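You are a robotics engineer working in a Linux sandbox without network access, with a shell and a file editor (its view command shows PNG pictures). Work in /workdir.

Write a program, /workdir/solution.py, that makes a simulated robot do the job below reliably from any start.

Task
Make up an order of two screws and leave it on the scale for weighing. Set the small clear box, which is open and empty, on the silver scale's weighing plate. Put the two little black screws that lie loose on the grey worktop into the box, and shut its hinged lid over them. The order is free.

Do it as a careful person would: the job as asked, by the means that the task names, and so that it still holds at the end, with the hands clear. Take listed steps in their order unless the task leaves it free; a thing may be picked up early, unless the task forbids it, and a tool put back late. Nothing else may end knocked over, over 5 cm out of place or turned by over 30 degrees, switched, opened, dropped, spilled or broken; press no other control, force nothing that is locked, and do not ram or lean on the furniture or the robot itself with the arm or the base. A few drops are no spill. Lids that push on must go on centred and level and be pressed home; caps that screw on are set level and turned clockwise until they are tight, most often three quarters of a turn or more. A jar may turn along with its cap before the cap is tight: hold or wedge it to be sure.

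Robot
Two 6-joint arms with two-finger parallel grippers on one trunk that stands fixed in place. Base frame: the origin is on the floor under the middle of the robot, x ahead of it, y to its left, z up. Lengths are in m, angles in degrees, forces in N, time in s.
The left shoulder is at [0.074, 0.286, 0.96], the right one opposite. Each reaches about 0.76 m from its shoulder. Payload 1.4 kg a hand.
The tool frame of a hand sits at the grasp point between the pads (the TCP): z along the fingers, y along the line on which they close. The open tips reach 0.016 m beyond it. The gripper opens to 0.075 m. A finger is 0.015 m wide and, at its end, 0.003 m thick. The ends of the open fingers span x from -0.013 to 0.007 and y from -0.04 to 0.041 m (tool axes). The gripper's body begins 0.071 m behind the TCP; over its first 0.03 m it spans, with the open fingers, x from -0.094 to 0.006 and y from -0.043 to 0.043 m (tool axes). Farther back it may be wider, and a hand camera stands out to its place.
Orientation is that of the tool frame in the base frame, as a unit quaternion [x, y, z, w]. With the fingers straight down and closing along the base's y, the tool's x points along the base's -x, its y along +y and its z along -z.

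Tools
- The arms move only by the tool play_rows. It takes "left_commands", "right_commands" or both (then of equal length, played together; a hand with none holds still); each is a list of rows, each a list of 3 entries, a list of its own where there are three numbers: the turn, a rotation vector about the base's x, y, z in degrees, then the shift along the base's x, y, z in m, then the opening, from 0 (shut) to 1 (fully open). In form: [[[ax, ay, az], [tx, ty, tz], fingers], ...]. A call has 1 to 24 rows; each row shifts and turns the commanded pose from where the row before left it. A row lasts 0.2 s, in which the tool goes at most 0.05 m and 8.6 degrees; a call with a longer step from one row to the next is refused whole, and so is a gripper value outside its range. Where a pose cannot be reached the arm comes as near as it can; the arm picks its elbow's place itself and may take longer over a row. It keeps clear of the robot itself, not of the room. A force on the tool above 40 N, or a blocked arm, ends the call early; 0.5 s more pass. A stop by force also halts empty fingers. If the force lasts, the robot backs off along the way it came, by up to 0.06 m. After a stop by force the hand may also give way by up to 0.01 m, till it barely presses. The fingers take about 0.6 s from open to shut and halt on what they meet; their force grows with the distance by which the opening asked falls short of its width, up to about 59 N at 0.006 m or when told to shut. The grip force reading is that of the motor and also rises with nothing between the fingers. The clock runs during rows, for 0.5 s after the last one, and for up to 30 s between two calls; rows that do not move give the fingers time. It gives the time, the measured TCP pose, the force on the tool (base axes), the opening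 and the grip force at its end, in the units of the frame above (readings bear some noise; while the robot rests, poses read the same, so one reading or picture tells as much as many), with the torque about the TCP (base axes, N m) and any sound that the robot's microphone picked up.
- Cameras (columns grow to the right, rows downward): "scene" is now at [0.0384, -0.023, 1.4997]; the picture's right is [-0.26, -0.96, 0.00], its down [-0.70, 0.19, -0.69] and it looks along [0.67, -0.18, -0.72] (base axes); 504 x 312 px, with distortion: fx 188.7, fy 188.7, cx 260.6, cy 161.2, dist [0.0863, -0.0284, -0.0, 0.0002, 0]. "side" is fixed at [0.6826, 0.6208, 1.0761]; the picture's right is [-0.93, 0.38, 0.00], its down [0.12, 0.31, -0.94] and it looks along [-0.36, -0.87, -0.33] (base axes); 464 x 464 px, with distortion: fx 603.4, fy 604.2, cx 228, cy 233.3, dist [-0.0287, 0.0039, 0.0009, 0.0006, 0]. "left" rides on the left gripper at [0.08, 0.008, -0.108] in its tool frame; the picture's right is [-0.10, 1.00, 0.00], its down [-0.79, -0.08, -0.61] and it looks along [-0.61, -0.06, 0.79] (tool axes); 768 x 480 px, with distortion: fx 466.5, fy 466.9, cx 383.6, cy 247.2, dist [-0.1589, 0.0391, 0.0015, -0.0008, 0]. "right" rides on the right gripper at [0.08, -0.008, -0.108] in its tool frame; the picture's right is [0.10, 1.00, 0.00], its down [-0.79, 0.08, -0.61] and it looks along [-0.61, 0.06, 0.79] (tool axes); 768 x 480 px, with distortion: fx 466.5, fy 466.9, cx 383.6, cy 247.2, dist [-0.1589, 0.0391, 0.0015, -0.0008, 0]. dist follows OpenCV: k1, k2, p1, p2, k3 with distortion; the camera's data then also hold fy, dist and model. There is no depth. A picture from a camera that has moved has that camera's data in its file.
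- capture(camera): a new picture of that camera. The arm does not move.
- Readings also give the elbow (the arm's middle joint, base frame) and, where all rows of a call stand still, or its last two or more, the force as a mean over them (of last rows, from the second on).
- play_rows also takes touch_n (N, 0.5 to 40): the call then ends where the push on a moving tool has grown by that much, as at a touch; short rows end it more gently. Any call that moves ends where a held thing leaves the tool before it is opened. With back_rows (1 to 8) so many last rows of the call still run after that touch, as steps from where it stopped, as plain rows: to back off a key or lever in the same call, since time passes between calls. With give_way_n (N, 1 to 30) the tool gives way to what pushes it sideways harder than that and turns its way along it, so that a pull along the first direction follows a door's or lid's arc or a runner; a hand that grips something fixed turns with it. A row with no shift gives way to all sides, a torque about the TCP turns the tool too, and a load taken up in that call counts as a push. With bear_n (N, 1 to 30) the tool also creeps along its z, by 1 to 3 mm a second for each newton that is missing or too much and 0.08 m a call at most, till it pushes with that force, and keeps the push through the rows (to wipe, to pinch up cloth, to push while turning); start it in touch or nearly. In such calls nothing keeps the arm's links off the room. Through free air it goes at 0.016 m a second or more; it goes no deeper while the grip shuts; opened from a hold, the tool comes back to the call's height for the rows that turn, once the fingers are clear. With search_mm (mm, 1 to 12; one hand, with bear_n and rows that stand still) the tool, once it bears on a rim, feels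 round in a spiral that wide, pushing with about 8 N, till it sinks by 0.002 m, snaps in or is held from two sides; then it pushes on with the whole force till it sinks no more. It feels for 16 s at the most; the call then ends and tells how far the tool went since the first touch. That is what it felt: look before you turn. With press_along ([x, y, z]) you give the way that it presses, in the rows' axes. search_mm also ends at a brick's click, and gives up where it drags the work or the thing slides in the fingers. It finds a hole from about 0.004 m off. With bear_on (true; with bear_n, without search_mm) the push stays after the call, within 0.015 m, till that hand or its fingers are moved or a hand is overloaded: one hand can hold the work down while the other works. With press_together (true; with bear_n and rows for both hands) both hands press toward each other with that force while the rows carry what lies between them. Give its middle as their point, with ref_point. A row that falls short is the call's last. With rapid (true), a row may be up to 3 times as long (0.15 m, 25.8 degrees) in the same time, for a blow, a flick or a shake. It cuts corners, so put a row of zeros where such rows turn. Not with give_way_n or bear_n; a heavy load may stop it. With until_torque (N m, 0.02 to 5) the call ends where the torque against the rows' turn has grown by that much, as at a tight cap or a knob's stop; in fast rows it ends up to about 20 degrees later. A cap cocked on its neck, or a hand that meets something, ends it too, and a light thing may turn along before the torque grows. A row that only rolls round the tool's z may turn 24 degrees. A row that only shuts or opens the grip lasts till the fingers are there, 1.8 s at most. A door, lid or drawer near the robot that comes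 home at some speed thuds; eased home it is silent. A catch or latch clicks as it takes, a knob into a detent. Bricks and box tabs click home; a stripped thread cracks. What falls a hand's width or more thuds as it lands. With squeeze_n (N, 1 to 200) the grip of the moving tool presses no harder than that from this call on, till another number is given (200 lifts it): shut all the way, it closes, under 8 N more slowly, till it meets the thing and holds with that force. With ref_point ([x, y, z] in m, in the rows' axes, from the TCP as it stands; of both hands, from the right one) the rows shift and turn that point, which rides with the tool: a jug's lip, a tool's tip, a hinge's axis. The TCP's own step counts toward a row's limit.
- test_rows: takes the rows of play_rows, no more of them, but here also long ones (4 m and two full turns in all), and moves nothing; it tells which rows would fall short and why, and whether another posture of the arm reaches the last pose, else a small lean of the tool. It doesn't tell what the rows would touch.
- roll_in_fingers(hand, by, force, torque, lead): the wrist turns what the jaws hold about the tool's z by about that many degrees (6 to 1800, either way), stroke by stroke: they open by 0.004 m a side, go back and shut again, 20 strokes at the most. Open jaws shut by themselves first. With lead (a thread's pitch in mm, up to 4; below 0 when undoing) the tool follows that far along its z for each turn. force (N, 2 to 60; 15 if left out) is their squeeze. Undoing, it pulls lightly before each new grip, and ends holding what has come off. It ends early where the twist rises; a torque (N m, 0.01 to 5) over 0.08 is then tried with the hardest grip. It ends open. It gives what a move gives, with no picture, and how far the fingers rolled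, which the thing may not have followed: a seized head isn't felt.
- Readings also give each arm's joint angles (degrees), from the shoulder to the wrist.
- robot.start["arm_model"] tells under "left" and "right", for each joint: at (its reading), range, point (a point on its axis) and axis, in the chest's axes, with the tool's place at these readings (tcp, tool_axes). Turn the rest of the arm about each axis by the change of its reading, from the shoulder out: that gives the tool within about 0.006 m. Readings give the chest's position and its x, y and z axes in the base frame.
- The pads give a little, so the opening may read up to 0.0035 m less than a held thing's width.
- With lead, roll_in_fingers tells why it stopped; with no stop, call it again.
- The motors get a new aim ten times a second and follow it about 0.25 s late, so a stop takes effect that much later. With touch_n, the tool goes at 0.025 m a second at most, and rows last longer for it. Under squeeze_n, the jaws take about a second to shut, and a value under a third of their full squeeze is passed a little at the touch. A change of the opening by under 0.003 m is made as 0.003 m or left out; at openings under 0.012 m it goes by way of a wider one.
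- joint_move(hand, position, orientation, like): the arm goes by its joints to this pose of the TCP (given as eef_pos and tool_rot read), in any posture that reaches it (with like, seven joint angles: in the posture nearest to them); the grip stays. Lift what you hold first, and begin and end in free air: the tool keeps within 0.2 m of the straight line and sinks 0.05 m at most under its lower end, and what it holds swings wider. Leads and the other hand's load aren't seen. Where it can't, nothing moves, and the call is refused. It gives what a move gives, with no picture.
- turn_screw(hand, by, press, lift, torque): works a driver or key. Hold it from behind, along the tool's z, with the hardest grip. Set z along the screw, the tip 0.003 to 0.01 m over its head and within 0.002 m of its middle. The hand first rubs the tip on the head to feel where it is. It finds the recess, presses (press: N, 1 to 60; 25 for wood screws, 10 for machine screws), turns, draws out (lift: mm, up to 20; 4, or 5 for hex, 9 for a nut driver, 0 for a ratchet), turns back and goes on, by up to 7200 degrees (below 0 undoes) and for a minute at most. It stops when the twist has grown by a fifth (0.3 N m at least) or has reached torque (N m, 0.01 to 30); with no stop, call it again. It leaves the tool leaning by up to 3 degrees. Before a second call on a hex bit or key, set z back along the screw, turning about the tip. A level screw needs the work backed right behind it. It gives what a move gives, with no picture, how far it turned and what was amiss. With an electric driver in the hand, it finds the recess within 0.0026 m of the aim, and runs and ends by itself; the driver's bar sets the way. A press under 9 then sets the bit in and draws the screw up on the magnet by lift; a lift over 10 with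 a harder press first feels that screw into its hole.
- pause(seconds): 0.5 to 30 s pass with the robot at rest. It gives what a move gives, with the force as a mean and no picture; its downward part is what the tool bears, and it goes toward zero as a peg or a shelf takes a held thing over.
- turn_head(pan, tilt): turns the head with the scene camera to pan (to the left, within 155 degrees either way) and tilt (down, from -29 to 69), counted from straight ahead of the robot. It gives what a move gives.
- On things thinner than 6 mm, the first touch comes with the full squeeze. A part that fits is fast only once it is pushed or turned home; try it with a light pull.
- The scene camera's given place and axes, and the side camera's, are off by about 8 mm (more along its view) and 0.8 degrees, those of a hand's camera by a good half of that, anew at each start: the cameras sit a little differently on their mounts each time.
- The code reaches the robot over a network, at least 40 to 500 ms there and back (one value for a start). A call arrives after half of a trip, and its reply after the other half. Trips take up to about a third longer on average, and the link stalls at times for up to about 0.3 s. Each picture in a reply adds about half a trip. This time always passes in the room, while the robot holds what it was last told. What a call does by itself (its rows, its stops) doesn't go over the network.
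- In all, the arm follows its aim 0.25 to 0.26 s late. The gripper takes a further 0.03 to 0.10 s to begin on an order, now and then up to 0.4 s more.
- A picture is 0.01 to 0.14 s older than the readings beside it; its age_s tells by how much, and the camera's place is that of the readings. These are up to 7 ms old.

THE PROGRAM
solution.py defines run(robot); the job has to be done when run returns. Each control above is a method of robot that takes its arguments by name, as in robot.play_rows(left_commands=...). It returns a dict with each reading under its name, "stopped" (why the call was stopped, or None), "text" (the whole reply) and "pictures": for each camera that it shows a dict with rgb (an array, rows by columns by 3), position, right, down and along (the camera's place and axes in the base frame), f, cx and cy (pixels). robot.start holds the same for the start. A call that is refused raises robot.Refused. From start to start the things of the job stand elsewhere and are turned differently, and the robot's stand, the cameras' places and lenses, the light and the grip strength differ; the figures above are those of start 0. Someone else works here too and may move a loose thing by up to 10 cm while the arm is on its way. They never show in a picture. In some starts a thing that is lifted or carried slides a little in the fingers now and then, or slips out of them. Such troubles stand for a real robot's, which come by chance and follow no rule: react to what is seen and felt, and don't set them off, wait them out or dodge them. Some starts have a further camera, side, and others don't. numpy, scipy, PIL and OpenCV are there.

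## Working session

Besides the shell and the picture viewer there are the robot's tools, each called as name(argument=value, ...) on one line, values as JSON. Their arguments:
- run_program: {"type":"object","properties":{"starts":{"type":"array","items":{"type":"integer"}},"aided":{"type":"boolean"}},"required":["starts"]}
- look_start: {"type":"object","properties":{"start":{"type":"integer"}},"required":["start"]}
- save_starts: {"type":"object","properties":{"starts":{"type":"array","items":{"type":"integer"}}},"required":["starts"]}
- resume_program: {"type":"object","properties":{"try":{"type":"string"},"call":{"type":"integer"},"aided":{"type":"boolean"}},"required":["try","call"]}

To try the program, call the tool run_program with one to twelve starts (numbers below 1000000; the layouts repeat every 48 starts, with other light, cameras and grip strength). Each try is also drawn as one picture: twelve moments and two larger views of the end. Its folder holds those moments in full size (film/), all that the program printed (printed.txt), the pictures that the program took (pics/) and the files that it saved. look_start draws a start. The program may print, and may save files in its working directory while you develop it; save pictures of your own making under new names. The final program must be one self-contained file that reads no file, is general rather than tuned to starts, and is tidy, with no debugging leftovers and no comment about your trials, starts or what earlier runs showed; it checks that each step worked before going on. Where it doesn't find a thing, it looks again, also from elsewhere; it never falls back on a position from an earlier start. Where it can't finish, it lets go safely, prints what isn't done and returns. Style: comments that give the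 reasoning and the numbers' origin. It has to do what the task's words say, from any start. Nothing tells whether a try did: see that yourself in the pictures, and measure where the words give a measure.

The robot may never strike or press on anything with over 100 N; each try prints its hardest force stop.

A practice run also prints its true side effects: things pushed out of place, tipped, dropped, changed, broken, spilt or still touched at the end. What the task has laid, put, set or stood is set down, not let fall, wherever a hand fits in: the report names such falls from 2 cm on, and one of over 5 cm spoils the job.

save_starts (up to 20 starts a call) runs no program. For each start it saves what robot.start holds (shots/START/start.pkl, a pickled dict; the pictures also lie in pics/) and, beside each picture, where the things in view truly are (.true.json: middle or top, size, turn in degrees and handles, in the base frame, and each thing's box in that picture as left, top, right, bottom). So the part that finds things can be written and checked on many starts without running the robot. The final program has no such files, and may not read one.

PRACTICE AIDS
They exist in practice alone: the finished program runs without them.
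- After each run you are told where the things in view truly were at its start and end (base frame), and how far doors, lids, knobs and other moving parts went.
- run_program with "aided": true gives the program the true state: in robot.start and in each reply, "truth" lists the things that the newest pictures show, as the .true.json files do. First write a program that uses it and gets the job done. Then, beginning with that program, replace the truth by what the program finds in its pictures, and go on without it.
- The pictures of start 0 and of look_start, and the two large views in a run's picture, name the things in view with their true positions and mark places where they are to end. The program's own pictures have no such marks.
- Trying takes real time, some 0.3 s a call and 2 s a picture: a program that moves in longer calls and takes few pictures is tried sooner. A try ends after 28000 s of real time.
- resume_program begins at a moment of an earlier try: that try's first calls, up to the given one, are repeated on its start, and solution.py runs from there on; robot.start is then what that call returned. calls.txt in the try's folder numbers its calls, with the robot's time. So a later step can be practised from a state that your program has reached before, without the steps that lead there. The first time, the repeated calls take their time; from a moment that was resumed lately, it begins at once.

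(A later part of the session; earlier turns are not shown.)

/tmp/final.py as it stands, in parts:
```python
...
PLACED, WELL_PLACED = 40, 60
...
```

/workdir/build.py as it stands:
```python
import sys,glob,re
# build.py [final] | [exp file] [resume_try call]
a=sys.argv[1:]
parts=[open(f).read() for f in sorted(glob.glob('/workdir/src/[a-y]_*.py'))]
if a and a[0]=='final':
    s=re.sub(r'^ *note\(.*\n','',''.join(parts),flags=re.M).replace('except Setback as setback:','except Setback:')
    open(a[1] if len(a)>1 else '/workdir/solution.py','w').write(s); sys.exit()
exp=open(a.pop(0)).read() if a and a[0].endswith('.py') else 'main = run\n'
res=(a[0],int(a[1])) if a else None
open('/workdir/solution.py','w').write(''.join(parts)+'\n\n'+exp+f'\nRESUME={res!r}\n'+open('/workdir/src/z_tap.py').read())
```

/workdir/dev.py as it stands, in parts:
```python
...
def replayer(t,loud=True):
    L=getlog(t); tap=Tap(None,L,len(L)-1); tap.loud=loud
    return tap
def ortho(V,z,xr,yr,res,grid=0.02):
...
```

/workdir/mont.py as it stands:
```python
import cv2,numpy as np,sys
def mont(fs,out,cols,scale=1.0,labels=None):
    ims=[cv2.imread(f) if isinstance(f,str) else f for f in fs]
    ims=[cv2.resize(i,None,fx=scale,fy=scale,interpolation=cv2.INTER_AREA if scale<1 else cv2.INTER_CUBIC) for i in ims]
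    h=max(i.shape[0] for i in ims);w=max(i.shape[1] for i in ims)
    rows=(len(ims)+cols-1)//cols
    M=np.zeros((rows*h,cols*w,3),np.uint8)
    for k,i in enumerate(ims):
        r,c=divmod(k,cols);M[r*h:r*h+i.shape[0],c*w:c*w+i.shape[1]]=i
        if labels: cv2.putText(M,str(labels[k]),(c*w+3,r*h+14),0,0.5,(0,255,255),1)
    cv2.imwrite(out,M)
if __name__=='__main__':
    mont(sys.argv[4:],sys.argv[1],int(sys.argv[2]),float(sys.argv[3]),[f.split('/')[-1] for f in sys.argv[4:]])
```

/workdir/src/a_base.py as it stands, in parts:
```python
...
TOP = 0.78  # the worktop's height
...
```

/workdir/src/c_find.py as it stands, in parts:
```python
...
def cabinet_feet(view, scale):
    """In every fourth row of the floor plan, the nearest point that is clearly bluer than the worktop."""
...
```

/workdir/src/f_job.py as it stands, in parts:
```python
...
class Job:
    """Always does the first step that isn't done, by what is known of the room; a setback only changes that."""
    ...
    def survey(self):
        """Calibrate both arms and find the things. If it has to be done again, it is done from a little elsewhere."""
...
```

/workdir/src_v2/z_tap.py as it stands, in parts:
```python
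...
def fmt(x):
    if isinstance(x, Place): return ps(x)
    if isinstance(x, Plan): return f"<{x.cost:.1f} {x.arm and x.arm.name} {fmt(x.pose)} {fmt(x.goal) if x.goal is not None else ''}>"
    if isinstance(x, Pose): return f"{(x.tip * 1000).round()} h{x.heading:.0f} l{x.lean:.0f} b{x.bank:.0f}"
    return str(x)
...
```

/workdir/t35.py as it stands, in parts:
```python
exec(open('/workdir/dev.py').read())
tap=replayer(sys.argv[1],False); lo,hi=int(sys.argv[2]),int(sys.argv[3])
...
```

run_program(starts=[176233,367718,889890,777843,129724,256254,526426,269244,81280,84255,98474,884290], aided=false)

```text
start 176233: the program ran to its end; ended at 119 s after 83 calls; force stops 0; side effects: none; picture: runs/053_start176233/film.png
truly, at the start (base frame, m): clear screw box middle [0.539, -0.228, 0.785], turned 168.0 degrees; kitchen scale pan top [0.478, -0.079, 0.798], turned -90.0 degrees; motor screw middle [0.354, -0.259, 0.783], turned -172.0 degrees; screw box top [0.539, -0.228, 0.784], turned 168.0 degrees; motor screw middle [0.496, 0.122, 0.783], turned -59.0 degrees; screw box lid middle [0.532, -0.26, 0.8], turned to 150.0 degrees (shut 0.0, open 150.0); kitchen scale tare button middle [0.374, -0.134, 0.799], slid to -0.0 (shut 0.0, open 0.002); kitchen scale middle [0.46, -0.079, 0.789], turned -90.0 degrees; top drawer middle [0.511, -0.04, 0.668], slid to 0.0 (shut 0.0, open 0.365); top right parts cabinet drawer middle [0.715, -0.186, 1.015], slid to 0.0 (shut 0.0, open 0.125); middle right parts cabinet drawer middle [0.715, -0.186, 0.917], slid to 0.0 (shut 0.0, open 0.125); motor screw middle [0.688, 0.105, 0.892], turned -70.0 degrees; top second parts cabinet drawer middle [0.715, 0.008, 1.015], slid to 0.0 (shut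 0.0, open 0.125); top third parts cabinet drawer middle [0.715, -0.089, 1.015], slid to 0.0 (shut 0.0, open 0.125)
truly, at the end (base frame, m): clear screw box middle [0.482, -0.095, 0.803], turned -165.0 degrees; kitchen scale pan top [0.478, -0.079, 0.798], turned -90.0 degrees; motor screw middle [0.491, -0.09, 0.805], turned 142.0 degrees; screw box top [0.482, -0.095, 0.802], turned -165.0 degrees; motor screw middle [0.468, -0.096, 0.805], turned -142.0 degrees; screw box lid middle [0.482, -0.094, 0.81], turned to -0.0 degrees (shut 0.0, open 150.0); kitchen scale tare button middle [0.374, -0.134, 0.799], slid to -0.0 (shut 0.0, open 0.002); sprung minus contact middle [0.368, 0.499, 0.776], slid to -0.0 (shut 0.0, open 0.005); test button middle [0.413, 0.493, 0.771], slid to -0.0 (shut 0.0, open 0.003); bench brush middle [0.25, 0.54, 0.764], turned -80.0 degrees; cell tester middle [0.4, 0.52, 0.765], turned -99.0 degrees; kitchen scale middle [0.46, -0.079, 0.789], turned -90.0 degrees; steel parts dish middle [0.545, 0.4, 0.767], turned -90.0 degrees; aa battery middle [0.494, 0.5, 0.757], turned -70.0 degrees; battery pack middle [0.395, 0.62, 0.764], turned 13.0 degrees; aa battery middle [0.551, 0.501, 0.757], turned 38.0 degrees
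truly, parts that move: screw box lid turns from 0 (shut) to 150 (open) degrees: 150 at the start, 0 to 150 on the way, -0 at the end; kitchen scale tare button slides from 0 (shut) to 2 (open) mm: -0 at the start, -0 to -0 on the way, -0 at the end; top drawer slides from 0 (shut) to 365 (open) mm: 0 at the start, 0 to 0 on the way, 0 at the end; top right parts cabinet drawer slides from 0 (shut) to 125 (open) mm: 0 at the start, 0 to 0 on the way, 0 at the end; middle right parts cabinet drawer slides from 0 (shut) to 125 (open) mm: 0 at the start, 0 to 0 on the way, 0 at the end; top second parts cabinet drawer slides from 0 (shut) to 125 (open) mm: 0 at the start, 0 to 0 on the way, 0 at the end; top third parts cabinet drawer slides from 0 (shut) to 125 (open) mm: 0 at the start, 0 to 0 on the way, 0 at the end; sprung minus contact slides from 0 (shut) to 5 (open) mm: -0 at the start, -0 to -0 on the way, -0 at the end

start 367718: the program ran to its end; ended at 133 s after 83 calls; force stops 0; side effects: none; picture: runs/053_start367718/film.png
truly, at the start (base frame, m): clear screw box middle [0.501, -0.245, 0.785], turned 169.0 degrees; kitchen scale pan top [0.478, -0.085, 0.798], turned -90.0 degrees; motor screw middle [0.422, -0.255, 0.783], turned 2.0 degrees; screw box top [0.501, -0.245, 0.784], turned 169.0 degrees; motor screw middle [0.47, 0.167, 0.783], turned 137.0 degrees; screw box lid middle [0.495, -0.277, 0.8], turned to 150.0 degrees (shut 0.0, open 150.0); kitchen scale tare button middle [0.374, -0.14, 0.799], slid to -0.0 (shut 0.0, open 0.002); kitchen scale middle [0.46, -0.085, 0.789], turned -90.0 degrees; top drawer middle [0.511, -0.04, 0.668], slid to 0.0 (shut 0.0, open 0.365); top right parts cabinet drawer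 middle [0.715, -0.186, 1.015], slid to 0.0 (shut 0.0, open 0.125); top second parts cabinet drawer middle [0.715, 0.008, 1.015], slid to 0.0 (shut 0.0, open 0.125); middle second parts cabinet drawer middle [0.715, 0.008, 0.917], slid to 0.0 (shut 0.0, open 0.125)
truly, at the end (base frame, m): clear screw box middle [0.484, -0.103, 0.803], turned -149.0 degrees; kitchen scale pan top [0.478, -0.085, 0.798], turned -90.0 degrees; motor screw middle [0.497, -0.088, 0.805], turned -52.0 degrees; screw box top [0.484, -0.103, 0.802], turned -149.0 degrees; motor screw middle [0.48, -0.11, 0.804], turned 66.0 degrees; screw box lid middle [0.484, -0.102, 0.81], turned to -0.0 degrees (shut 0.0, open 150.0); kitchen scale tare button middle [0.374, -0.14, 0.799], slid to -0.0 (shut 0.0, open 0.002); bench brush middle [0.25, 0.54, 0.764], turned -80.0 degrees; kitchen scale middle [0.46, -0.085, 0.789], turned -90.0 degrees; cell tester middle [0.4, 0.52, 0.765], turned -99.0 degrees; steel parts dish middle [0.545, 0.4, 0.767], turned -90.0 degrees; aa battery middle [0.494, 0.5, 0.757], turned -70.0 degrees; aa battery middle [0.551, 0.501, 0.757], turned 38.0 degrees; aa battery middle [0.523, 0.538, 0.757], turned 8.0 degrees; battery pack middle [0.395, 0.62, 0.764], turned 13.0 degrees; aa battery middle [0.5, 0.566, 0.757], turned -18.0 degrees
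truly, parts that move: screw box lid turns from 0 (shut) to 150 (open) degrees: 150 at the start, 0 to 150 on the way, -0 at the end; kitchen scale tare button slides from 0 (shut) to 2 (open) mm: -0 at the start, -0 to -0 on the way, -0 at the end; top drawer slides from 0 (shut) to 365 (open) mm: 0 at the start, 0 to 0 on the way, 0 at the end; top right parts cabinet drawer slides from 0 (shut) to 125 (open) mm: 0 at the start, 0 to 0 on the way, 0 at the end; top second parts cabinet drawer slides from 0 (shut) to 125 (open) mm: 0 at the start, 0 to 0 on the way, 0 at the end; middle second parts cabinet drawer slides from 0 (shut) to 125 (open) mm: 0 at the start, 0 to 0 on the way, 0 at the end; middle right parts cabinet drawer slides from 0 (shut) to 125 (open) mm: 0 at the start, 0 to 0 on the way, 0 at the end; top third parts cabinet drawer slides from 0 (shut) to 125 (open) mm: 0 at the start, 0 to 0 on the way, 0 at the end

start 889890: the program ran to its end; ended at 566 s after 311 calls; force stops 0; side effects: none; picture: runs/053_start889890/film.png
truly, at the start (base frame, m): clear screw box middle [0.536, -0.184, 0.785], turned 41.0 degrees; kitchen scale pan top [0.617, 0.082, 0.798], turned -135.0 degrees; motor screw middle [0.451, 0.088, 0.783], turned 51.0 degrees; screw box top [0.536, -0.184, 0.784], turned 41.0 degrees; motor screw middle [0.644, 0.242, 0.783], turned 110.0 degrees; screw box lid middle [0.515, -0.159, 0.8], turned to 150.0 degrees (shut 0.0, open 150.0); kitchen scale tare button middle [0.504, 0.117, 0.799], slid to -0.0 (shut 0.0, open 0.002); kitchen scale middle [0.604, 0.095, 0.789], turned -135.0 degrees; top drawer middle [0.616, 0.035, 0.668], slid to 0.0 (shut 0.0, open 0.365)
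truly, at the end (base frame, m): clear screw box middle [0.613, 0.089, 0.803], turned 149.0 degrees; kitchen scale pan top [0.616, 0.082, 0.798], turned -135.0 degrees; motor screw middle [0.628, 0.088, 0.805], turned 65.0 degrees; screw box top [0.613, 0.089, 0.802], turned 149.0 degrees; motor screw middle [0.642, 0.21, 0.785], turned -40.0 degrees; screw box lid middle [0.596, 0.061, 0.818], turned to 150.0 degrees (shut 0.0, open 150.0); kitchen scale tare button middle [0.504, 0.116, 0.799], slid to -0.0 (shut 0.0, open 0.002); top right parts cabinet drawer middle [0.657, -0.213, 1.015], slid to 0.0 (shut 0.0, open 0.125); middle right parts cabinet drawer middle [0.657, -0.213, 0.917], slid to 0.0 (shut 0.0, open 0.125); bottom right parts cabinet drawer middle [0.657, -0.213, 0.82], slid to 0.0 (shut 0.0, open 0.125); kitchen scale middle [0.604, 0.095, 0.789], turned -135.0 degrees
truly, parts that move: screw box lid turns from 0 (shut) to 150 (open) degrees: 150 at the start, 149.5 to 150 on the way, 150 at the end; kitchen scale tare button slides from 0 (shut) to 2 (open) mm: -0 at the start, -0 to -0 on the way, -0 at the end; top drawer slides from 0 (shut) to 365 (open) mm: 0 at the start, 0 to 0 on the way, 0 at the end; top right parts cabinet drawer slides from 0 (shut) to 125 (open) mm: 0 at the start, 0 to 0 on the way, 0 at the end; middle right parts cabinet drawer slides from 0 (shut) to 125 (open) mm: 0 at the start, 0 to 0 on the way, 0 at the end; bottom right parts cabinet drawer slides from 0 (shut) to 125 (open) mm: 0 at the start, 0 to 0 on the way, 0 at the end; top third parts cabinet drawer slides from 0 (shut) to 125 (open) mm: 0 at the start, 0 to 0 on the way, 0 at the end; middle third parts cabinet drawer slides from 0 (shut) to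 125 (open) mm: 0 at the start, 0 to 0 on the way, 0 at the end
Stopped, as too many steps went wrong. Not done: put both screws in; shut the lid.

start 777843: the program ran to its end; ended at 168 s after 91 calls; force stops 0; side effects: none; picture: runs/053_start777843/film.png
truly, at the start (base frame, m): clear screw box middle [0.6, -0.083, 0.785], turned 78.0 degrees; kitchen scale pan top [0.528, 0.113, 0.798], turned -90.0 degrees; motor screw middle [0.48, -0.125, 0.783], turned -117.0 degrees; screw box top [0.6, -0.083, 0.784], turned 78.0 degrees; motor screw middle [0.558, 0.264, 0.783], turned 77.0 degrees; screw box lid middle [0.568, -0.077, 0.8], turned to 150.0 degrees (shut 0.0, open 150.0); kitchen scale tare button middle [0.424, 0.058, 0.799], slid to -0.0 (shut 0.0, open 0.002); kitchen scale middle [0.51, 0.113, 0.789], turned -90.0 degrees; top drawer middle [0.561, 0.06, 0.668], slid to 0.0 (shut 0.0, open 0.365)
truly, at the end (base frame, m): clear screw box middle [0.518, 0.099, 0.803], turned 151.0 degrees; kitchen scale pan top [0.528, 0.113, 0.798], turned -90.0 degrees; motor screw middle [0.53, 0.093, 0.804], turned -44.0 degrees; screw box top [0.518, 0.099, 0.802], turned 151.0 degrees; motor screw middle [0.515, 0.11, 0.805], turned 60.0 degrees; screw box lid middle [0.518, 0.1, 0.81], turned to -0.0 degrees (shut 0.0, open 150.0); kitchen scale tare button middle [0.424, 0.058, 0.799], slid to -0.0 (shut 0.0, open 0.002); kitchen scale middle [0.51, 0.113, 0.789], turned -90.0 degrees; sprung minus contact middle [0.418, 0.599, 0.776], slid to -0.0 (shut 0.0, open 0.005); test button middle [0.463, 0.593, 0.771], slid to -0.0 (shut 0.0, open 0.003); bench brush middle [0.3, 0.64, 0.764], turned -80.0 degrees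; cell tester middle [0.45, 0.62, 0.765], turned -99.0 degrees; steel parts dish middle [0.595, 0.5, 0.767], turned -90.0 degrees; aa battery middle [0.544, 0.6, 0.757], turned -70.0 degrees
truly, parts that move: screw box lid turns from 0 (shut) to 150 (open) degrees: 150 at the start, -0 to 150 on the way, -0 at the end; kitchen scale tare button slides from 0 (shut) to 2 (open) mm: -0 at the start, -0 to -0 on the way, -0 at the end; top drawer slides from 0 (shut) to 365 (open) mm: 0 at the start, 0 to 0 on the way, 0 at the end; sprung minus contact slides from 0 (shut) to 5 (open) mm: -0 at the start, -0 to -0 on the way, -0 at the end; test button slides from 0 (shut) to 3 (open) mm: -0 at the start, -0 to -0 on the way, -0 at the end; top right parts cabinet drawer slides from 0 (shut) to 125 (open) mm: 0 at the start, 0 to 0 on the way, 0 at the end; middle right parts cabinet drawer slides from 0 (shut) to 125 (open) mm: 0 at the start, 0 to 0 on the way, 0 at the end; bottom right parts cabinet drawer slides from 0 (shut) to 125 (open) mm: 0 at the start, 0 to 0 on the way, 0 at the end

start 129724: the program ran to its end; ended at 156 s after 93 calls; force stops 0; side effects: none; picture: runs/053_start129724/film.png
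truly, at the start (base frame, m): clear screw box middle [0.571, -0.139, 0.785], turned -135.0 degrees; kitchen scale pan top [0.528, 0.048, 0.798], turned -90.0 degrees; motor screw middle [0.519, -0.181, 0.783], turned 102.0 degrees; screw box top [0.571, -0.139, 0.784], turned -135.0 degrees; motor screw middle [0.446, 0.187, 0.783], turned -18.0 degrees; screw box lid middle [0.594, -0.162, 0.8], turned to 150.0 degrees (shut 0.0, open 150.0); kitchen scale tare button middle [0.424, -0.007, 0.799], slid to -0.0 (shut 0.0, open 0.002); kitchen scale middle [0.51, 0.048, 0.789], turned -90.0 degrees
truly, at the end (base frame, m): clear screw box middle [0.541, 0.035, 0.803], turned -134.0 degrees; kitchen scale pan top [0.528, 0.048, 0.798], turned -90.0 degrees; motor screw middle [0.542, 0.047, 0.805], turned 126.0 degrees; screw box top [0.541, 0.035, 0.802], turned -134.0 degrees; motor screw middle [0.539, 0.02, 0.804], turned -152.0 degrees; screw box lid middle [0.54, 0.035, 0.81], turned to 0.0 degrees (shut 0.0, open 150.0); bench brush middle [0.3, 0.59, 0.764], turned -80.0 degrees; kitchen scale tare button middle [0.424, -0.007, 0.799], slid to -0.0 (shut 0.0, open 0.002); cell tester middle [0.45, 0.57, 0.765], turned -99.0 degrees; kitchen scale middle [0.51, 0.048, 0.789], turned -90.0 degrees; steel parts dish middle [0.595, 0.45, 0.767], turned -90.0 degrees; aa battery middle [0.544, 0.55, 0.757], turned -70.0 degrees
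truly, parts that move: screw box lid turns from 0 (shut) to 150 (open) degrees: 150 at the start, 0 to 150 on the way, 0 at the end; kitchen scale tare button slides from 0 (shut) to 2 (open) mm: -0 at the start, -0 to -0 on the way, -0 at the end; top right parts cabinet drawer slides from 0 (shut) to 125 (open) mm: 0 at the start, 0 to 0 on the way, 0 at the end; middle right parts cabinet drawer slides from 0 (shut) to 125 (open) mm: 0 at the start, 0 to 0 on the way, 0 at the end; top drawer slides from 0 (shut) to 365 (open) mm: 0 at the start, 0 to 0 on the way, 0 at the end; bottom right parts cabinet drawer slides from 0 (shut) to 125 (open) mm: 0 at the start, 0 to 0 on the way, 0 at the end; middle third parts cabinet drawer slides from 0 (shut) to 125 (open) mm: 0 at the start, 0 to 0 on the way, 0 at the end; top third parts cabinet drawer slides from 0 (shut) to 125 (open) mm: 0 at the start, 0 to 0 on the way, 0 at the end

start 256254: the program ran to its end; ended at 145 s after 85 calls; force stops 0; side effects: none; picture: runs/053_start256254/film.png
truly, at the start (base frame, m): clear screw box middle [0.53, -0.071, 0.785], turned -141.0 degrees; kitchen scale pan top [0.498, 0.06, 0.798], turned -90.0 degrees; motor screw middle [0.461, -0.18, 0.783], turned 49.0 degrees; screw box top [0.53, -0.071, 0.784], turned -141.0 degrees; motor screw middle [0.526, 0.291, 0.783], turned -47.0 degrees; screw box lid middle [0.55, -0.096, 0.8], turned to 150.0 degrees (shut 0.0, open 150.0); kitchen scale tare button middle [0.394, 0.005, 0.799], slid to -0.0 (shut 0.0, open 0.002); kitchen scale middle [0.48, 0.06, 0.789], turned -90.0 degrees; top drawer middle [0.561, 0.06, 0.668], slid to 0.0 (shut 0.0, open 0.365)
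truly, at the end (base frame, m): clear screw box middle [0.505, 0.054, 0.803], turned -134.0 degrees; kitchen scale pan top [0.498, 0.06, 0.798], turned -90.0 degrees; motor screw middle [0.511, 0.062, 0.804], turned 126.0 degrees; screw box top [0.505, 0.054, 0.802], turned -134.0 degrees; motor screw middle [0.499, 0.048, 0.804], turned -122.0 degrees; screw box lid middle [0.505, 0.055, 0.81], turned to -0.0 degrees (shut 0.0, open 150.0); kitchen scale tare button middle [0.394, 0.005, 0.799], slid to -0.0 (shut 0.0, open 0.002); kitchen scale middle [0.48, 0.06, 0.789], turned -90.0 degrees; bench brush middle [0.3, 0.64, 0.764], turned -80.0 degrees; test button middle [0.463, 0.593, 0.771], slid to -0.0 (shut 0.0, open 0.003); cell tester middle [0.45, 0.62, 0.765], turned -99.0 degrees; steel parts dish middle [0.595, 0.5, 0.767], turned -90.0 degrees
truly, parts that move: screw box lid turns from 0 (shut) to 150 (open) degrees: 150 at the start, 0 to 150 on the way, -0 at the end; kitchen scale tare button slides from 0 (shut) to 2 (open) mm: -0 at the start, -0 to -0 on the way, -0 at the end; top drawer slides from 0 (shut) to 365 (open) mm: 0 at the start, 0 to 0 on the way, 0 at the end; test button slides from 0 (shut) to 3 (open) mm: -0 at the start, -0 to -0 on the way, -0 at the end; top right parts cabinet drawer slides from 0 (shut) to 125 (open) mm: 0 at the start, 0 to 0 on the way, 0 at the end; middle right parts cabinet drawer slides from 0 (shut) to 125 (open) mm: 0 at the start, 0 to 0 on the way, 0 at the end; bottom right parts cabinet drawer slides from 0 (shut) to 125 (open) mm: 0 at the start, 0 to 0 on the way, 0 at the end; middle third parts cabinet drawer slides from 0 (shut) to 125 (open) mm: 0 at the start, 0 to 0 on the way, 0 at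 the end

start 526426: the program ran to its end; ended at 142 s after 87 calls; force stops 0; side effects: none; picture: runs/053_start526426/film.png
truly, at the start (base frame, m): clear screw box middle [0.599, -0.069, 0.785], turned 114.0 degrees; kitchen scale pan top [0.528, 0.081, 0.798], turned -90.0 degrees; motor screw middle [0.458, -0.036, 0.783], turned -143.0 degrees; screw box top [0.599, -0.069, 0.784], turned 114.0 degrees; motor screw middle [0.433, 0.245, 0.783], turned 10.0 degrees; screw box lid middle [0.569, -0.082, 0.8], turned to 150.0 degrees (shut 0.0, open 150.0); kitchen scale tare button middle [0.424, 0.026, 0.799], slid to -0.0 (shut 0.0, open 0.002); kitchen scale middle [0.51, 0.081, 0.789], turned -90.0 degrees; top drawer middle [0.561, 0.01, 0.668], slid to 0.0 (shut 0.0, open 0.365)
truly, at the end (base frame, m): clear screw box middle [0.518, 0.062, 0.803], turned 153.0 degrees; kitchen scale pan top [0.528, 0.081, 0.798], turned -90.0 degrees; motor screw middle [0.534, 0.063, 0.805], turned -49.0 degrees; screw box top [0.518, 0.062, 0.802], turned 153.0 degrees; motor screw middle [0.51, 0.07, 0.805], turned 67.0 degrees; screw box lid middle [0.519, 0.062, 0.81], turned to -0.0 degrees (shut 0.0, open 150.0); bench brush middle [0.3, 0.59, 0.764], turned -80.0 degrees; kitchen scale tare button middle [0.424, 0.026, 0.799], slid to -0.0 (shut 0.0, open 0.002); kitchen scale middle [0.51, 0.081, 0.789], turned -90.0 degrees; steel parts dish middle [0.595, 0.45, 0.767], turned -90.0 degrees; battery tin middle [0.1, 0.67, 0.775], turned -90.0 degrees
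truly, parts that move: screw box lid turns from 0 (shut) to 150 (open) degrees: 150 at the start, 0 to 150 on the way, -0 at the end; kitchen scale tare button slides from 0 (shut) to 2 (open) mm: -0 at the start, -0 to -0 on the way, -0 at the end; top drawer slides from 0 (shut) to 365 (open) mm: 0 at the start, 0 to 0 on the way, 0 at the end; top right parts cabinet drawer slides from 0 (shut) to 125 (open) mm: 0 at the start, 0 to 0 on the way, 0 at the end; middle right parts cabinet drawer slides from 0 (shut) to 125 (open) mm: 0 at the start, 0 to 0 on the way, 0 at the end; bottom right parts cabinet drawer slides from 0 (shut) to 125 (open) mm: 0 at the start, 0 to 0 on the way, 0 at the end; middle third parts cabinet drawer slides from 0 (shut) to 125 (open) mm: 0 at the start, 0 to 0 on the way, 0 at the end; top third parts cabinet drawer slides from 0 (shut) to 125 (open) mm: 0 at the start, 0 to 0 on the way, 0 at the end

start 269244: the program ran to its end; ended at 153 s after 89 calls; force stops 1, the hardest at 40 N; side effects: none; picture: runs/053_start269244/film.png
truly, at the start (base frame, m): clear screw box middle [0.584, -0.212, 0.785], turned -179.0 degrees; kitchen scale pan top [0.509, -0.04, 0.798], turned -90.0 degrees; motor screw middle [0.327, -0.245, 0.783], turned 97.0 degrees; screw box top [0.584, -0.212, 0.784], turned -179.0 degrees; motor screw middle [0.33, 0.051, 0.783], turned -28.0 degrees; screw box lid middle [0.585, -0.244, 0.8], turned to 150.0 degrees (shut 0.0, open 150.0); kitchen scale tare button middle [0.405, -0.095, 0.799], slid to -0.0 (shut 0.0, open 0.002); kitchen scale middle [0.491, -0.04, 0.789], turned -90.0 degrees; top drawer middle [0.511, -0.04, 0.668], slid to 0.0 (shut 0.0, open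 0.365); top right parts cabinet drawer middle [0.715, -0.186, 1.015], slid to 0.0 (shut 0.0, open 0.125); middle right parts cabinet drawer middle [0.715, -0.186, 0.917], slid to 0.0 (shut 0.0, open 0.125); top third parts cabinet drawer middle [0.715, -0.089, 1.015], slid to 0.0 (shut 0.0, open 0.125); middle third parts cabinet drawer middle [0.715, -0.089, 0.917], slid to 0.0 (shut 0.0, open 0.125); bottom right parts cabinet drawer middle [0.715, -0.186, 0.82], slid to 0.0 (shut 0.0, open 0.125); top second parts cabinet drawer middle [0.715, 0.008, 1.015], slid to 0.0 (shut 0.0, open 0.125); small servo middle [0.697, -0.091, 0.806], turned -80.0 degrees
truly, at the end (base frame, m): clear screw box middle [0.517, -0.054, 0.803], turned -151.0 degrees; kitchen scale pan top [0.509, -0.04, 0.798], turned -90.0 degrees; motor screw middle [0.524, -0.041, 0.805], turned 123.0 degrees; screw box top [0.517, -0.054, 0.802], turned -151.0 degrees; motor screw middle [0.503, -0.055, 0.805], turned 55.0 degrees; screw box lid middle [0.517, -0.054, 0.81], turned to 0.0 degrees (shut 0.0, open 150.0); kitchen scale tare button middle [0.405, -0.095, 0.799], slid to -0.0 (shut 0.0, open 0.002); bench brush middle [0.25, 0.54, 0.764], turned -80.0 degrees; cell tester middle [0.4, 0.52, 0.765], turned -99.0 degrees; steel parts dish middle [0.545, 0.4, 0.767], turned -90.0 degrees; kitchen scale middle [0.491, -0.04, 0.789], turned -90.0 degrees; battery pack middle [0.395, 0.62, 0.764], turned 13.0 degrees; aa battery middle [0.5, 0.566, 0.757], turned -18.0 degrees
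truly, parts that move: screw box lid turns from 0 (shut) to 150 (open) degrees: 150 at the start, 0 to 150 on the way, 0 at the end; kitchen scale tare button slides from 0 (shut) to 2 (open) mm: -0 at the start, -0 to -0 on the way, -0 at the end; top drawer slides from 0 (shut) to 365 (open) mm: 0 at the start, 0 to 0 on the way, 0 at the end; top right parts cabinet drawer slides from 0 (shut) to 125 (open) mm: 0 at the start, 0 to 0 on the way, 0 at the end; middle right parts cabinet drawer slides from 0 (shut) to 125 (open) mm: 0 at the start, 0 to 0 on the way, 0 at the end; top third parts cabinet drawer slides from 0 (shut) to 125 (open) mm: 0 at the start, 0 to 0 on the way, 0 at the end; middle third parts cabinet drawer slides from 0 (shut) to 125 (open) mm: 0 at the start, 0 to 0 on the way, 0 at the end; bottom right parts cabinet drawer slides from 0 (shut) to 125 (open) mm: 0 at the start, 0 to 0 on the way, 0 at the end

start 81280: the program ran to its end; ended at 343 s after 199 calls; force stops 0; side effects: none; picture: runs/053_start81280/film.png
truly, at the start (base frame, m): clear screw box middle [0.442, 0.009, 0.785], turned -8.0 degrees; kitchen scale pan top [0.478, 0.137, 0.798], turned -90.0 degrees; motor screw middle [0.433, -0.106, 0.783], turned 150.0 degrees; screw box top [0.442, 0.009, 0.784], turned -8.0 degrees; motor screw middle [0.489, 0.267, 0.783], turned -27.0 degrees; screw box lid middle [0.446, 0.041, 0.8], turned to 150.0 degrees (shut 0.0, open 150.0); kitchen scale tare button middle [0.374, 0.082, 0.799], slid to -0.0 (shut 0.0, open 0.002); kitchen scale middle [0.46, 0.137, 0.789], turned -90.0 degrees; top drawer middle [0.511, 0.06, 0.668], slid to 0.0 (shut 0.0, open 0.365); top right parts cabinet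 drawer middle [0.715, -0.086, 1.015], slid to 0.0 (shut 0.0, open 0.125); middle right parts cabinet drawer middle [0.715, -0.086, 0.917], slid to 0.0 (shut 0.0, open 0.125); top third parts cabinet drawer middle [0.715, 0.011, 1.015], slid to 0.0 (shut 0.0, open 0.125); top left parts cabinet drawer middle [0.715, 0.205, 1.015], slid to 0.0 (shut 0.0, open 0.125); middle third parts cabinet drawer middle [0.715, 0.011, 0.917], slid to 0.0 (shut 0.0, open 0.125); top second parts cabinet drawer middle [0.715, 0.108, 1.015], slid to 0.0 (shut 0.0, open 0.125); middle left parts cabinet drawer middle [0.715, 0.205, 0.917], slid to 0.0 (shut 0.0, open 0.125)
truly, at the end (base frame, m): clear screw box middle [0.487, 0.141, 0.803], turned -18.0 degrees; kitchen scale pan top [0.478, 0.137, 0.798], turned -90.0 degrees; motor screw middle [0.477, 0.138, 0.804], turned 68.0 degrees; screw box top [0.487, 0.141, 0.802], turned -18.0 degrees; motor screw middle [0.497, 0.13, 0.805], turned -117.0 degrees; screw box lid middle [0.487, 0.14, 0.81], turned to 0.0 degrees (shut 0.0, open 150.0); kitchen scale tare button middle [0.374, 0.082, 0.799], slid to -0.0 (shut 0.0, open 0.002); kitchen scale middle [0.46, 0.137, 0.789], turned -90.0 degrees; sprung minus contact middle [0.368, 0.599, 0.776], slid to -0.0 (shut 0.0, open 0.005); test button middle [0.413, 0.593, 0.771], slid to -0.0 (shut 0.0, open 0.003); steel parts dish middle [0.545, 0.5, 0.767], turned -90.0 degrees; cell tester middle [0.4, 0.62, 0.765], turned -99.0 degrees; bench brush middle [0.25, 0.64, 0.764], turned -80.0 degrees; top left parts cabinet drawer middle [0.715, 0.205, 1.015], slid to 0.0 (shut 0.0, open 0.125); middle left parts cabinet drawer middle [0.715, 0.205, 0.917], slid to 0.0 (shut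 0.0, open 0.125); aa battery middle [0.494, 0.6, 0.757], turned -70.0 degrees
truly, parts that move: screw box lid turns from 0 (shut) to 150 (open) degrees: 150 at the start, 0 to 150 on the way, 0 at the end; kitchen scale tare button slides from 0 (shut) to 2 (open) mm: -0 at the start, -0 to -0 on the way, -0 at the end; top drawer slides from 0 (shut) to 365 (open) mm: 0 at the start, 0 to 0 on the way, 0 at the end; top right parts cabinet drawer slides from 0 (shut) to 125 (open) mm: 0 at the start, 0 to 0 on the way, 0 at the end; middle right parts cabinet drawer slides from 0 (shut) to 125 (open) mm: 0 at the start, 0 to 0 on the way, 0 at the end; top third parts cabinet drawer slides from 0 (shut) to 125 (open) mm: 0 at the start, 0 to 0 on the way, 0 at the end; top left parts cabinet drawer slides from 0 (shut) to 125 (open) mm: 0 at the start, 0 to 0 on the way, 0 at the end; middle third parts cabinet drawer slides from 0 (shut) to 125 (open) mm: 0 at the start, 0 to 0 on the way, 0 at the end

start 84255: the program ran to its end; ended at 217 s after 104 calls; force stops 0; side effects: none; picture: runs/053_start84255/film.png
truly, at the start (base frame, m): clear screw box middle [0.623, -0.045, 0.785], turned 70.0 degrees; kitchen scale pan top [0.578, 0.097, 0.798], turned -90.0 degrees; motor screw middle [0.472, -0.095, 0.783], turned 77.0 degrees; screw box top [0.623, -0.045, 0.784], turned 70.0 degrees; motor screw middle [0.524, 0.245, 0.783], turned 139.0 degrees; screw box lid middle [0.593, -0.034, 0.8], turned to 150.0 degrees (shut 0.0, open 150.0); kitchen scale tare button middle [0.474, 0.042, 0.799], slid to -0.0 (shut 0.0, open 0.002); kitchen scale middle [0.56, 0.097, 0.789], turned -90.0 degrees
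truly, at the end (base frame, m): clear screw box middle [0.557, 0.105, 0.803], turned 30.0 degrees; kitchen scale pan top [0.578, 0.097, 0.798], turned -90.0 degrees; motor screw middle [0.564, 0.104, 0.804], turned 126.0 degrees; screw box top [0.557, 0.105, 0.802], turned 30.0 degrees; motor screw middle [0.551, 0.095, 0.805], turned 64.0 degrees; screw box lid middle [0.558, 0.105, 0.81], turned to -0.0 degrees (shut 0.0, open 150.0); kitchen scale tare button middle [0.474, 0.042, 0.799], slid to -0.0 (shut 0.0, open 0.002); kitchen scale middle [0.56, 0.097, 0.789], turned -90.0 degrees; sprung minus contact middle [0.468, 0.599, 0.776], slid to -0.0 (shut 0.0, open 0.005); bench brush middle [0.35, 0.64, 0.764], turned -80.0 degrees; test button middle [0.513, 0.593, 0.771], slid to -0.0 (shut 0.0, open 0.003); cell tester middle [0.5, 0.62, 0.765], turned -99.0 degrees
truly, parts that move: screw box lid turns from 0 (shut) to 150 (open) degrees: 150 at the start, -0 to 150 on the way, -0 at the end; kitchen scale tare button slides from 0 (shut) to 2 (open) mm: -0 at the start, -0 to -0 on the way, -0 at the end; sprung minus contact slides from 0 (shut) to 5 (open) mm: -0 at the start, -0 to -0 on the way, -0 at the end; test button slides from 0 (shut) to 3 (open) mm: -0 at the start, -0 to -0 on the way, -0 at the end; middle right parts cabinet drawer slides from 0 (shut) to 125 (open) mm: 0 at the start, 0 to 0 on the way, 0 at the end; top right parts cabinet drawer slides from 0 (shut) to 125 (open) mm: 0 at the start, 0 to 0 on the way, 0 at the end; top drawer slides from 0 (shut) to 365 (open) mm: 0 at the start, 0 to 0 on the way, 0 at the end; bottom right parts cabinet drawer slides from 0 (shut) to 125 (open) mm: 0 at the start, 0 to 0 on the way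, 0 at the end

start 98474: the program ran to its end; ended at 119 s after 80 calls; force stops 0; side effects: none; picture: runs/053_start98474/film.png
truly, at the start (base frame, m): clear screw box middle [0.571, -0.195, 0.785], turned -73.0 degrees; kitchen scale pan top [0.578, -0.033, 0.798], turned -90.0 degrees; motor screw middle [0.426, -0.189, 0.783], turned -55.0 degrees; screw box top [0.571, -0.195, 0.784], turned -73.0 degrees; motor screw middle [0.526, 0.195, 0.783], turned 41.0 degrees; screw box lid middle [0.602, -0.186, 0.8], turned to 150.0 degrees (shut 0.0, open 150.0); kitchen scale tare button middle [0.474, -0.088, 0.799], slid to -0.0 (shut 0.0, open 0.002); kitchen scale middle [0.56, -0.033, 0.789], turned -90.0 degrees
truly, at the end (base frame, m): clear screw box middle [0.569, -0.017, 0.803], turned -38.0 degrees; kitchen scale pan top [0.578, -0.033, 0.798], turned -90.0 degrees; motor screw middle [0.579, -0.025, 0.804], turned -57.0 degrees; screw box top [0.569, -0.017, 0.802], turned -38.0 degrees; motor screw middle [0.556, -0.015, 0.805], turned 68.0 degrees; screw box lid middle [0.569, -0.017, 0.81], turned to -0.0 degrees (shut 0.0, open 150.0); kitchen scale tare button middle [0.474, -0.088, 0.799], slid to -0.0 (shut 0.0, open 0.002); bench brush middle [0.35, 0.59, 0.764], turned -80.0 degrees; cell tester middle [0.5, 0.57, 0.765], turned -99.0 degrees; kitchen scale middle [0.56, -0.033, 0.789], turned -90.0 degrees; steel parts dish middle [0.645, 0.45, 0.767], turned -90.0 degrees
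truly, parts that move: screw box lid turns from 0 (shut) to 150 (open) degrees: 150 at the start, 0 to 150 on the way, -0 at the end; kitchen scale tare button slides from 0 (shut) to 2 (open) mm: -0 at the start, -0 to -0 on the way, -0 at the end; top drawer slides from 0 (shut) to 365 (open) mm: 0 at the start, 0 to 0 on the way, 0 at the end; middle right parts cabinet drawer slides from 0 (shut) to 125 (open) mm: 0 at the start, 0 to 0 on the way, 0 at the end; top right parts cabinet drawer slides from 0 (shut) to 125 (open) mm: 0 at the start, 0 to 0 on the way, 0 at the end; bottom right parts cabinet drawer slides from 0 (shut) to 125 (open) mm: 0 at the start, 0 to 0 on the way, 0 at the end; middle third parts cabinet drawer slides from 0 (shut) to 125 (open) mm: 0 at the start, 0 to 0 on the way, 0 at the end; top third parts cabinet drawer slides from 0 (shut) to 125 (open) mm: 0 at the start, 0 to 0 on the way, 0 at the end

start 884290: the program ran to its end; ended at 94 s after 47 calls; force stops 0; side effects: none; picture: runs/053_start884290/film.png
truly, at the start (base frame, m): clear screw box middle [0.551, -0.144, 0.785], turned 35.0 degrees; kitchen scale pan top [0.578, 0.022, 0.798], turned -90.0 degrees; motor screw middle [0.426, -0.166, 0.783], turned 15.0 degrees; screw box top [0.551, -0.144, 0.784], turned 35.0 degrees; screw box lid middle [0.533, -0.118, 0.8], turned to 150.0 degrees (shut 0.0, open 150.0); kitchen scale tare button middle [0.474, -0.033, 0.799], slid to -0.0 (shut 0.0, open 0.002); kitchen scale middle [0.56, 0.022, 0.789], turned -90.0 degrees
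truly, at the end (base frame, m): clear screw box middle [0.551, -0.144, 0.785], turned 35.0 degrees; kitchen scale pan top [0.578, 0.022, 0.798], turned -90.0 degrees; motor screw middle [0.426, -0.166, 0.783], turned 15.0 degrees; screw box top [0.551, -0.144, 0.784], turned 35.0 degrees; motor screw middle [0.625, 0.195, 0.783], turned 84.0 degrees; screw box lid middle [0.533, -0.118, 0.8], turned to 150.0 degrees (shut 0.0, open 150.0); kitchen scale tare button middle [0.474, -0.033, 0.799], slid to -0.0 (shut 0.0, open 0.002); bench brush middle [0.35, 0.64, 0.764], turned -80.0 degrees; test button middle [0.513, 0.593, 0.771], slid to -0.0 (shut 0.0, open 0.003); kitchen scale middle [0.56, 0.022, 0.789], turned -90.0 degrees; cell tester middle [0.5, 0.62, 0.765], turned -99.0 degrees
truly, parts that move: screw box lid turns from 0 (shut) to 150 (open) degrees: 150 at the start, 150 to 150 on the way, 150 at the end; kitchen scale tare button slides from 0 (shut) to 2 (open) mm: -0 at the start, -0 to -0 on the way, -0 at the end; middle right parts cabinet drawer slides from 0 (shut) to 125 (open) mm: 0 at the start, 0 to 0 on the way, 0 at the end; top right parts cabinet drawer slides from 0 (shut) to 125 (open) mm: 0 at the start, 0 to 0 on the way, 0 at the end; top drawer slides from 0 (shut) to 365 (open) mm: 0 at the start, 0 to 0 on the way, 0 at the end; bottom right parts cabinet drawer slides from 0 (shut) to 125 (open) mm: 0 at the start, 0 to 0 on the way, 0 at the end; middle third parts cabinet drawer slides from 0 (shut) to 125 (open) mm: 0 at the start, 0 to 0 on the way, 0 at the end; top third parts cabinet drawer slides from 0 (shut) to 125 (open) mm: 0 at the start, 0 to 0 on the way, 0 at the end
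Stopped, as the box wasn't found. Not done: set the box on the scale; put both screws in; shut the lid.
```

```bash
cd /workdir; ls runs/053_start884290 runs/053_start884290/pics | head -30; python3 - <<'EOF'
import cv2,glob,numpy as np
f=sorted(glob.glob('/workdir/runs/053_start884290/pics/*right.png'))
print(len(f),[x[-14:] for x in f])
ims=[cv2.resize(cv2.imread(x),None,fx=0.66,fy=0.66,interpolation=cv2.INTER_AREA) for x in f[:6]]
cv2.imwrite('/workdir/v/a.png',np.vstack([np.hstack(ims[:3]),np.hstack(ims[3:6])]))
EOF
python3 build.py
```

```text
runs/053_start884290:
calls.txt
film
film.png
pics
printed.txt
solution.py

runs/053_start884290/pics:
000_left.json
000_left.png
000_right.json
000_right.png
000_scene.json
000_scene.png
000_side.json
000_side.png
004_right.json
004_right.png
006_right.json
006_right.png
008_right.json
008_right.png
012_left.json
012_left.png
014_left.json
014_left.png
016_left.json
016_left.png
021_left.json
10 ['/000_right.png', '/004_right.png', '/006_right.png', '/008_right.png', '/025_right.png', '/027_right.png', '/038_right.png', '/040_right.png', '/050_right.png', '/058_right.png']
```

View /workdir/v/a.png

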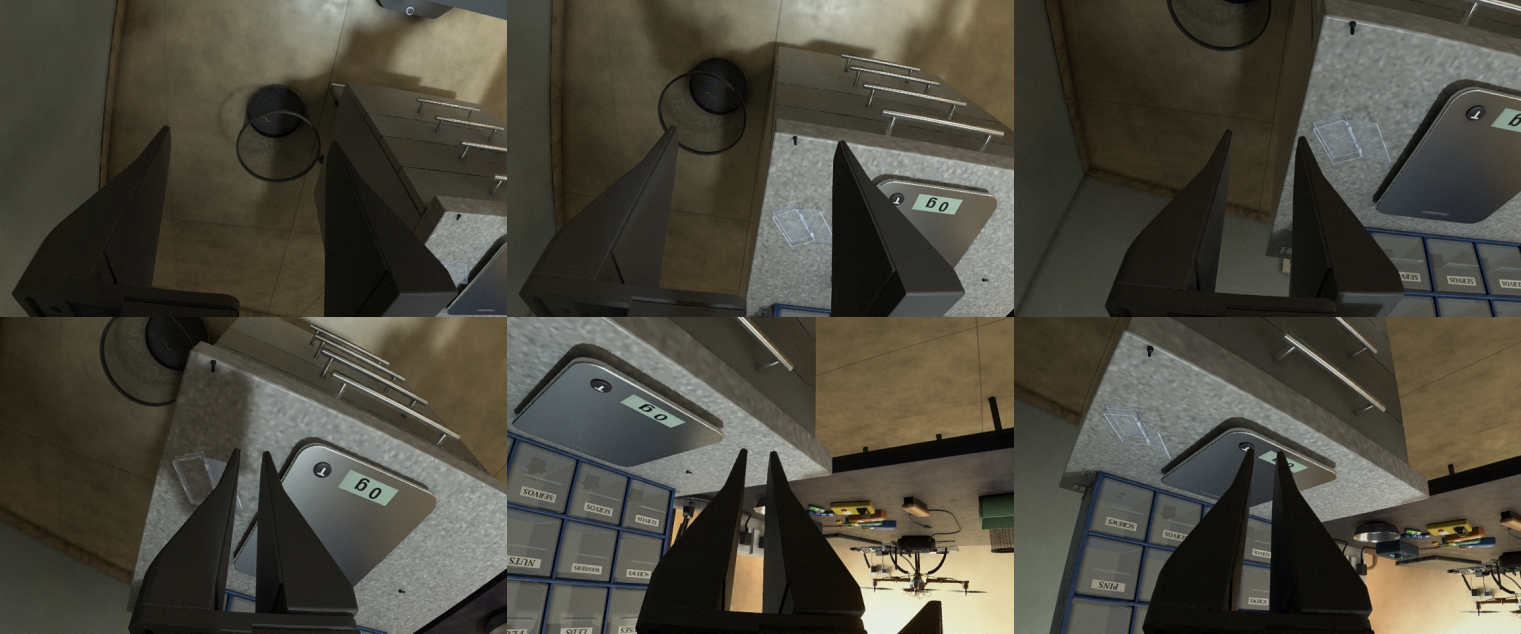

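run_program(starts=[884290,889890], aided=true)

```text
start 884290: the program ran to its end; ended at 93 s after 47 calls; force stops 0; side effects: none; picture: runs/054_start884290/film.png
truly, at the start (base frame, m): clear screw box middle [0.551, -0.144, 0.785], turned 35.0 degrees; kitchen scale pan top [0.578, 0.022, 0.798], turned -90.0 degrees; motor screw middle [0.426, -0.166, 0.783], turned 15.0 degrees; screw box top [0.551, -0.144, 0.784], turned 35.0 degrees; screw box lid middle [0.533, -0.118, 0.8], turned to 150.0 degrees (shut 0.0, open 150.0); kitchen scale tare button middle [0.474, -0.033, 0.799], slid to -0.0 (shut 0.0, open 0.002); kitchen scale middle [0.56, 0.022, 0.789], turned -90.0 degrees
truly, at the end (base frame, m): clear screw box middle [0.551, -0.144, 0.785], turned 35.0 degrees; kitchen scale pan top [0.578, 0.022, 0.798], turned -90.0 degrees; motor screw middle [0.426, -0.166, 0.783], turned 15.0 degrees; screw box top [0.551, -0.144, 0.784], turned 35.0 degrees; motor screw middle [0.625, 0.195, 0.783], turned 84.0 degrees; screw box lid middle [0.533, -0.118, 0.8], turned to 150.0 degrees (shut 0.0, open 150.0); kitchen scale tare button middle [0.474, -0.033, 0.799], slid to -0.0 (shut 0.0, open 0.002); bench brush middle [0.35, 0.64, 0.764], turned -80.0 degrees; sprung minus contact middle [0.468, 0.599, 0.776], slid to -0.0 (shut 0.0, open 0.005); test button middle [0.513, 0.593, 0.771], slid to -0.0 (shut 0.0, open 0.003); kitchen scale middle [0.56, 0.022, 0.789], turned -90.0 degrees; cell tester middle [0.5, 0.62, 0.765], turned -99.0 degrees
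truly, parts that move: screw box lid turns from 0 (shut) to 150 (open) degrees: 150 at the start, 150 to 150 on the way, 150 at the end; kitchen scale tare button slides from 0 (shut) to 2 (open) mm: -0 at the start, -0 to -0 on the way, -0 at the end; middle right parts cabinet drawer slides from 0 (shut) to 125 (open) mm: 0 at the start, 0 to 0 on the way, 0 at the end; top right parts cabinet drawer slides from 0 (shut) to 125 (open) mm: 0 at the start, 0 to 0 on the way, 0 at the end; top drawer slides from 0 (shut) to 365 (open) mm: 0 at the start, 0 to 0 on the way, 0 at the end; bottom right parts cabinet drawer slides from 0 (shut) to 125 (open) mm: 0 at the start, 0 to 0 on the way, 0 at the end; middle third parts cabinet drawer slides from 0 (shut) to 125 (open) mm: 0 at the start, 0 to 0 on the way, 0 at the end; top third parts cabinet drawer slides from 0 (shut) to 125 (open) mm: 0 at the start, 0 to 0 on the way, 0 at the end
Stopped, as the box wasn't found. Not done: set the box on the scale; put both screws in; shut the lid.

start 889890: the program ran to its end; ended at 149 s after 88 calls; force stops 0; side effects: none; picture: runs/054_start889890/film.png
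truly, at the start (base frame, m): clear screw box middle [0.536, -0.184, 0.785], turned 41.0 degrees; kitchen scale pan top [0.617, 0.082, 0.798], turned -135.0 degrees; motor screw middle [0.451, 0.088, 0.783], turned 51.0 degrees; screw box top [0.536, -0.184, 0.784], turned 41.0 degrees; motor screw middle [0.644, 0.242, 0.783], turned 110.0 degrees; screw box lid middle [0.515, -0.159, 0.8], turned to 150.0 degrees (shut 0.0, open 150.0); kitchen scale tare button middle [0.504, 0.117, 0.799], slid to -0.0 (shut 0.0, open 0.002); kitchen scale middle [0.604, 0.095, 0.789], turned -135.0 degrees; top drawer middle [0.616, 0.035, 0.668], slid to 0.0 (shut 0.0, open 0.365)
truly, at the end (base frame, m): clear screw box middle [0.602, 0.071, 0.803], turned 153.0 degrees; kitchen scale pan top [0.617, 0.082, 0.798], turned -135.0 degrees; motor screw middle [0.615, 0.073, 0.805], turned 78.0 degrees; screw box top [0.602, 0.071, 0.802], turned 153.0 degrees; motor screw middle [0.593, 0.085, 0.805], turned 68.0 degrees; screw box lid middle [0.602, 0.071, 0.81], turned to 0.0 degrees (shut 0.0, open 150.0); kitchen scale tare button middle [0.504, 0.117, 0.799], slid to -0.0 (shut 0.0, open 0.002); top right parts cabinet drawer middle [0.657, -0.213, 1.015], slid to 0.0 (shut 0.0, open 0.125); middle right parts cabinet drawer middle [0.657, -0.213, 0.917], slid to 0.0 (shut 0.0, open 0.125); motor screw middle [0.638, -0.194, 0.795], turned -115.0 degrees; bottom right parts cabinet drawer middle [0.657, -0.213, 0.82], slid to 0.0 (shut 0.0, open 0.125); motor screw middle [0.656, -0.211, 0.795], turned -115.0 degrees; kitchen scale middle [0.604, 0.095, 0.789], turned -135.0 degrees
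truly, parts that move: screw box lid turns from 0 (shut) to 150 (open) degrees: 150 at the start, 0 to 150 on the way, 0 at the end; kitchen scale tare button slides from 0 (shut) to 2 (open) mm: -0 at the start, -0 to -0 on the way, -0 at the end; top drawer slides from 0 (shut) to 365 (open) mm: 0 at the start, 0 to 0 on the way, 0 at the end; top right parts cabinet drawer slides from 0 (shut) to 125 (open) mm: 0 at the start, 0 to 0 on the way, 0 at the end; middle right parts cabinet drawer slides from 0 (shut) to 125 (open) mm: 0 at the start, 0 to 0 on the way, 0 at the end; bottom right parts cabinet drawer slides from 0 (shut) to 125 (open) mm: 0 at the start, 0 to 0 on the way, 0 at the end; top third parts cabinet drawer slides from 0 (shut) to 125 (open) mm: 0 at the start, 0 to 0 on the way, 0 at the end; middle third parts cabinet drawer slides from 0 (shut) to 125 (open) mm: 0 at the start, 0 to 0 on the way, 0 at the end
```

```bash
cd /workdir; head -14 runs/054_start884290/notes.txt | cut -c1-260; cat > t44.py <<'EOF'
exec(open('/workdir/dev.py').read())
tap=replayer(sys.argv[1],False); job=Job(tap); job.survey(); room=job.room; V=job.map.views
print(fmt(room.scale),fmt(room.cabinet) if room.cabinet else None,[v.matches for v in V])
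tiles=[]
for v in V:
    im=ortho([v],TOP,(0.3,0.8),(-0.3,0.36),0.0015,grid=0.1)
    if v.matches>=WELL_PLACED:
        for p in cabinet_feet(v,room.scale): cv2.circle(im,(int((p[0]-0.3)/0.0015),int((p[1]+0.3)/0.0015)),2,(0,255,255),-1)
    tiles.append(im)
cv2.imwrite('/workdir/v/a.png',np.vstack([np.hstack(tiles[:3]),np.hstack(tiles[3:])]))
EOF
python3 t44.py 054_start884290
```

```text
#15 spot_box (0.5473,-0.1572,33.6; 0.67) 
#15 spot_box (0.5475,-0.1572,-146.7; 0.49) 
#15 spot_box (0.7482,0.1000,86.9; 0.45) 
#15 spot_box (0.4340,0.0068,-91.4; 0.32) 
#15 spot_box (0.4335,-0.0237,-90.4; 0.29) 
#15 spot_box (0.7135,0.0734,88.8; 0.42) 
#15 spot_box (0.7137,0.0683,86.6; 0.42) 
#15 spot_box (0.5297,-0.1606,34.4; 0.29) 
#15 spot_box (0.4279,-0.0415,89.0; 0.27) 
#15 spot_box (0.5302,-0.1604,-146.9; 0.26) 
#15 [433, 277, 644, 617, 570, 821] scale (0.5607,0.0086,-2.3; 0.59) cab (0.4217,-0.0184,-1.8; 0.00) box None scr 
#17 look l 615 [-0.9  1.   0.9] box [0.551, -0.144, 0.785] y35 t0 | scr [0.426, -0.166, 0.783] y15 | scr [0.625, 0.195, 0.783] y84 | lid 150.0
#17 spot_box (0.4345,-0.0118,88.5; 0.37) 
#17 spot_box (0.4340,-0.0026,89.7; 0.34) 
(0.5607,0.0086,-2.3; 0.59) (0.4217,-0.0184,-1.8; 0.00) [433, 277, 644, 617, 570, 821]
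```

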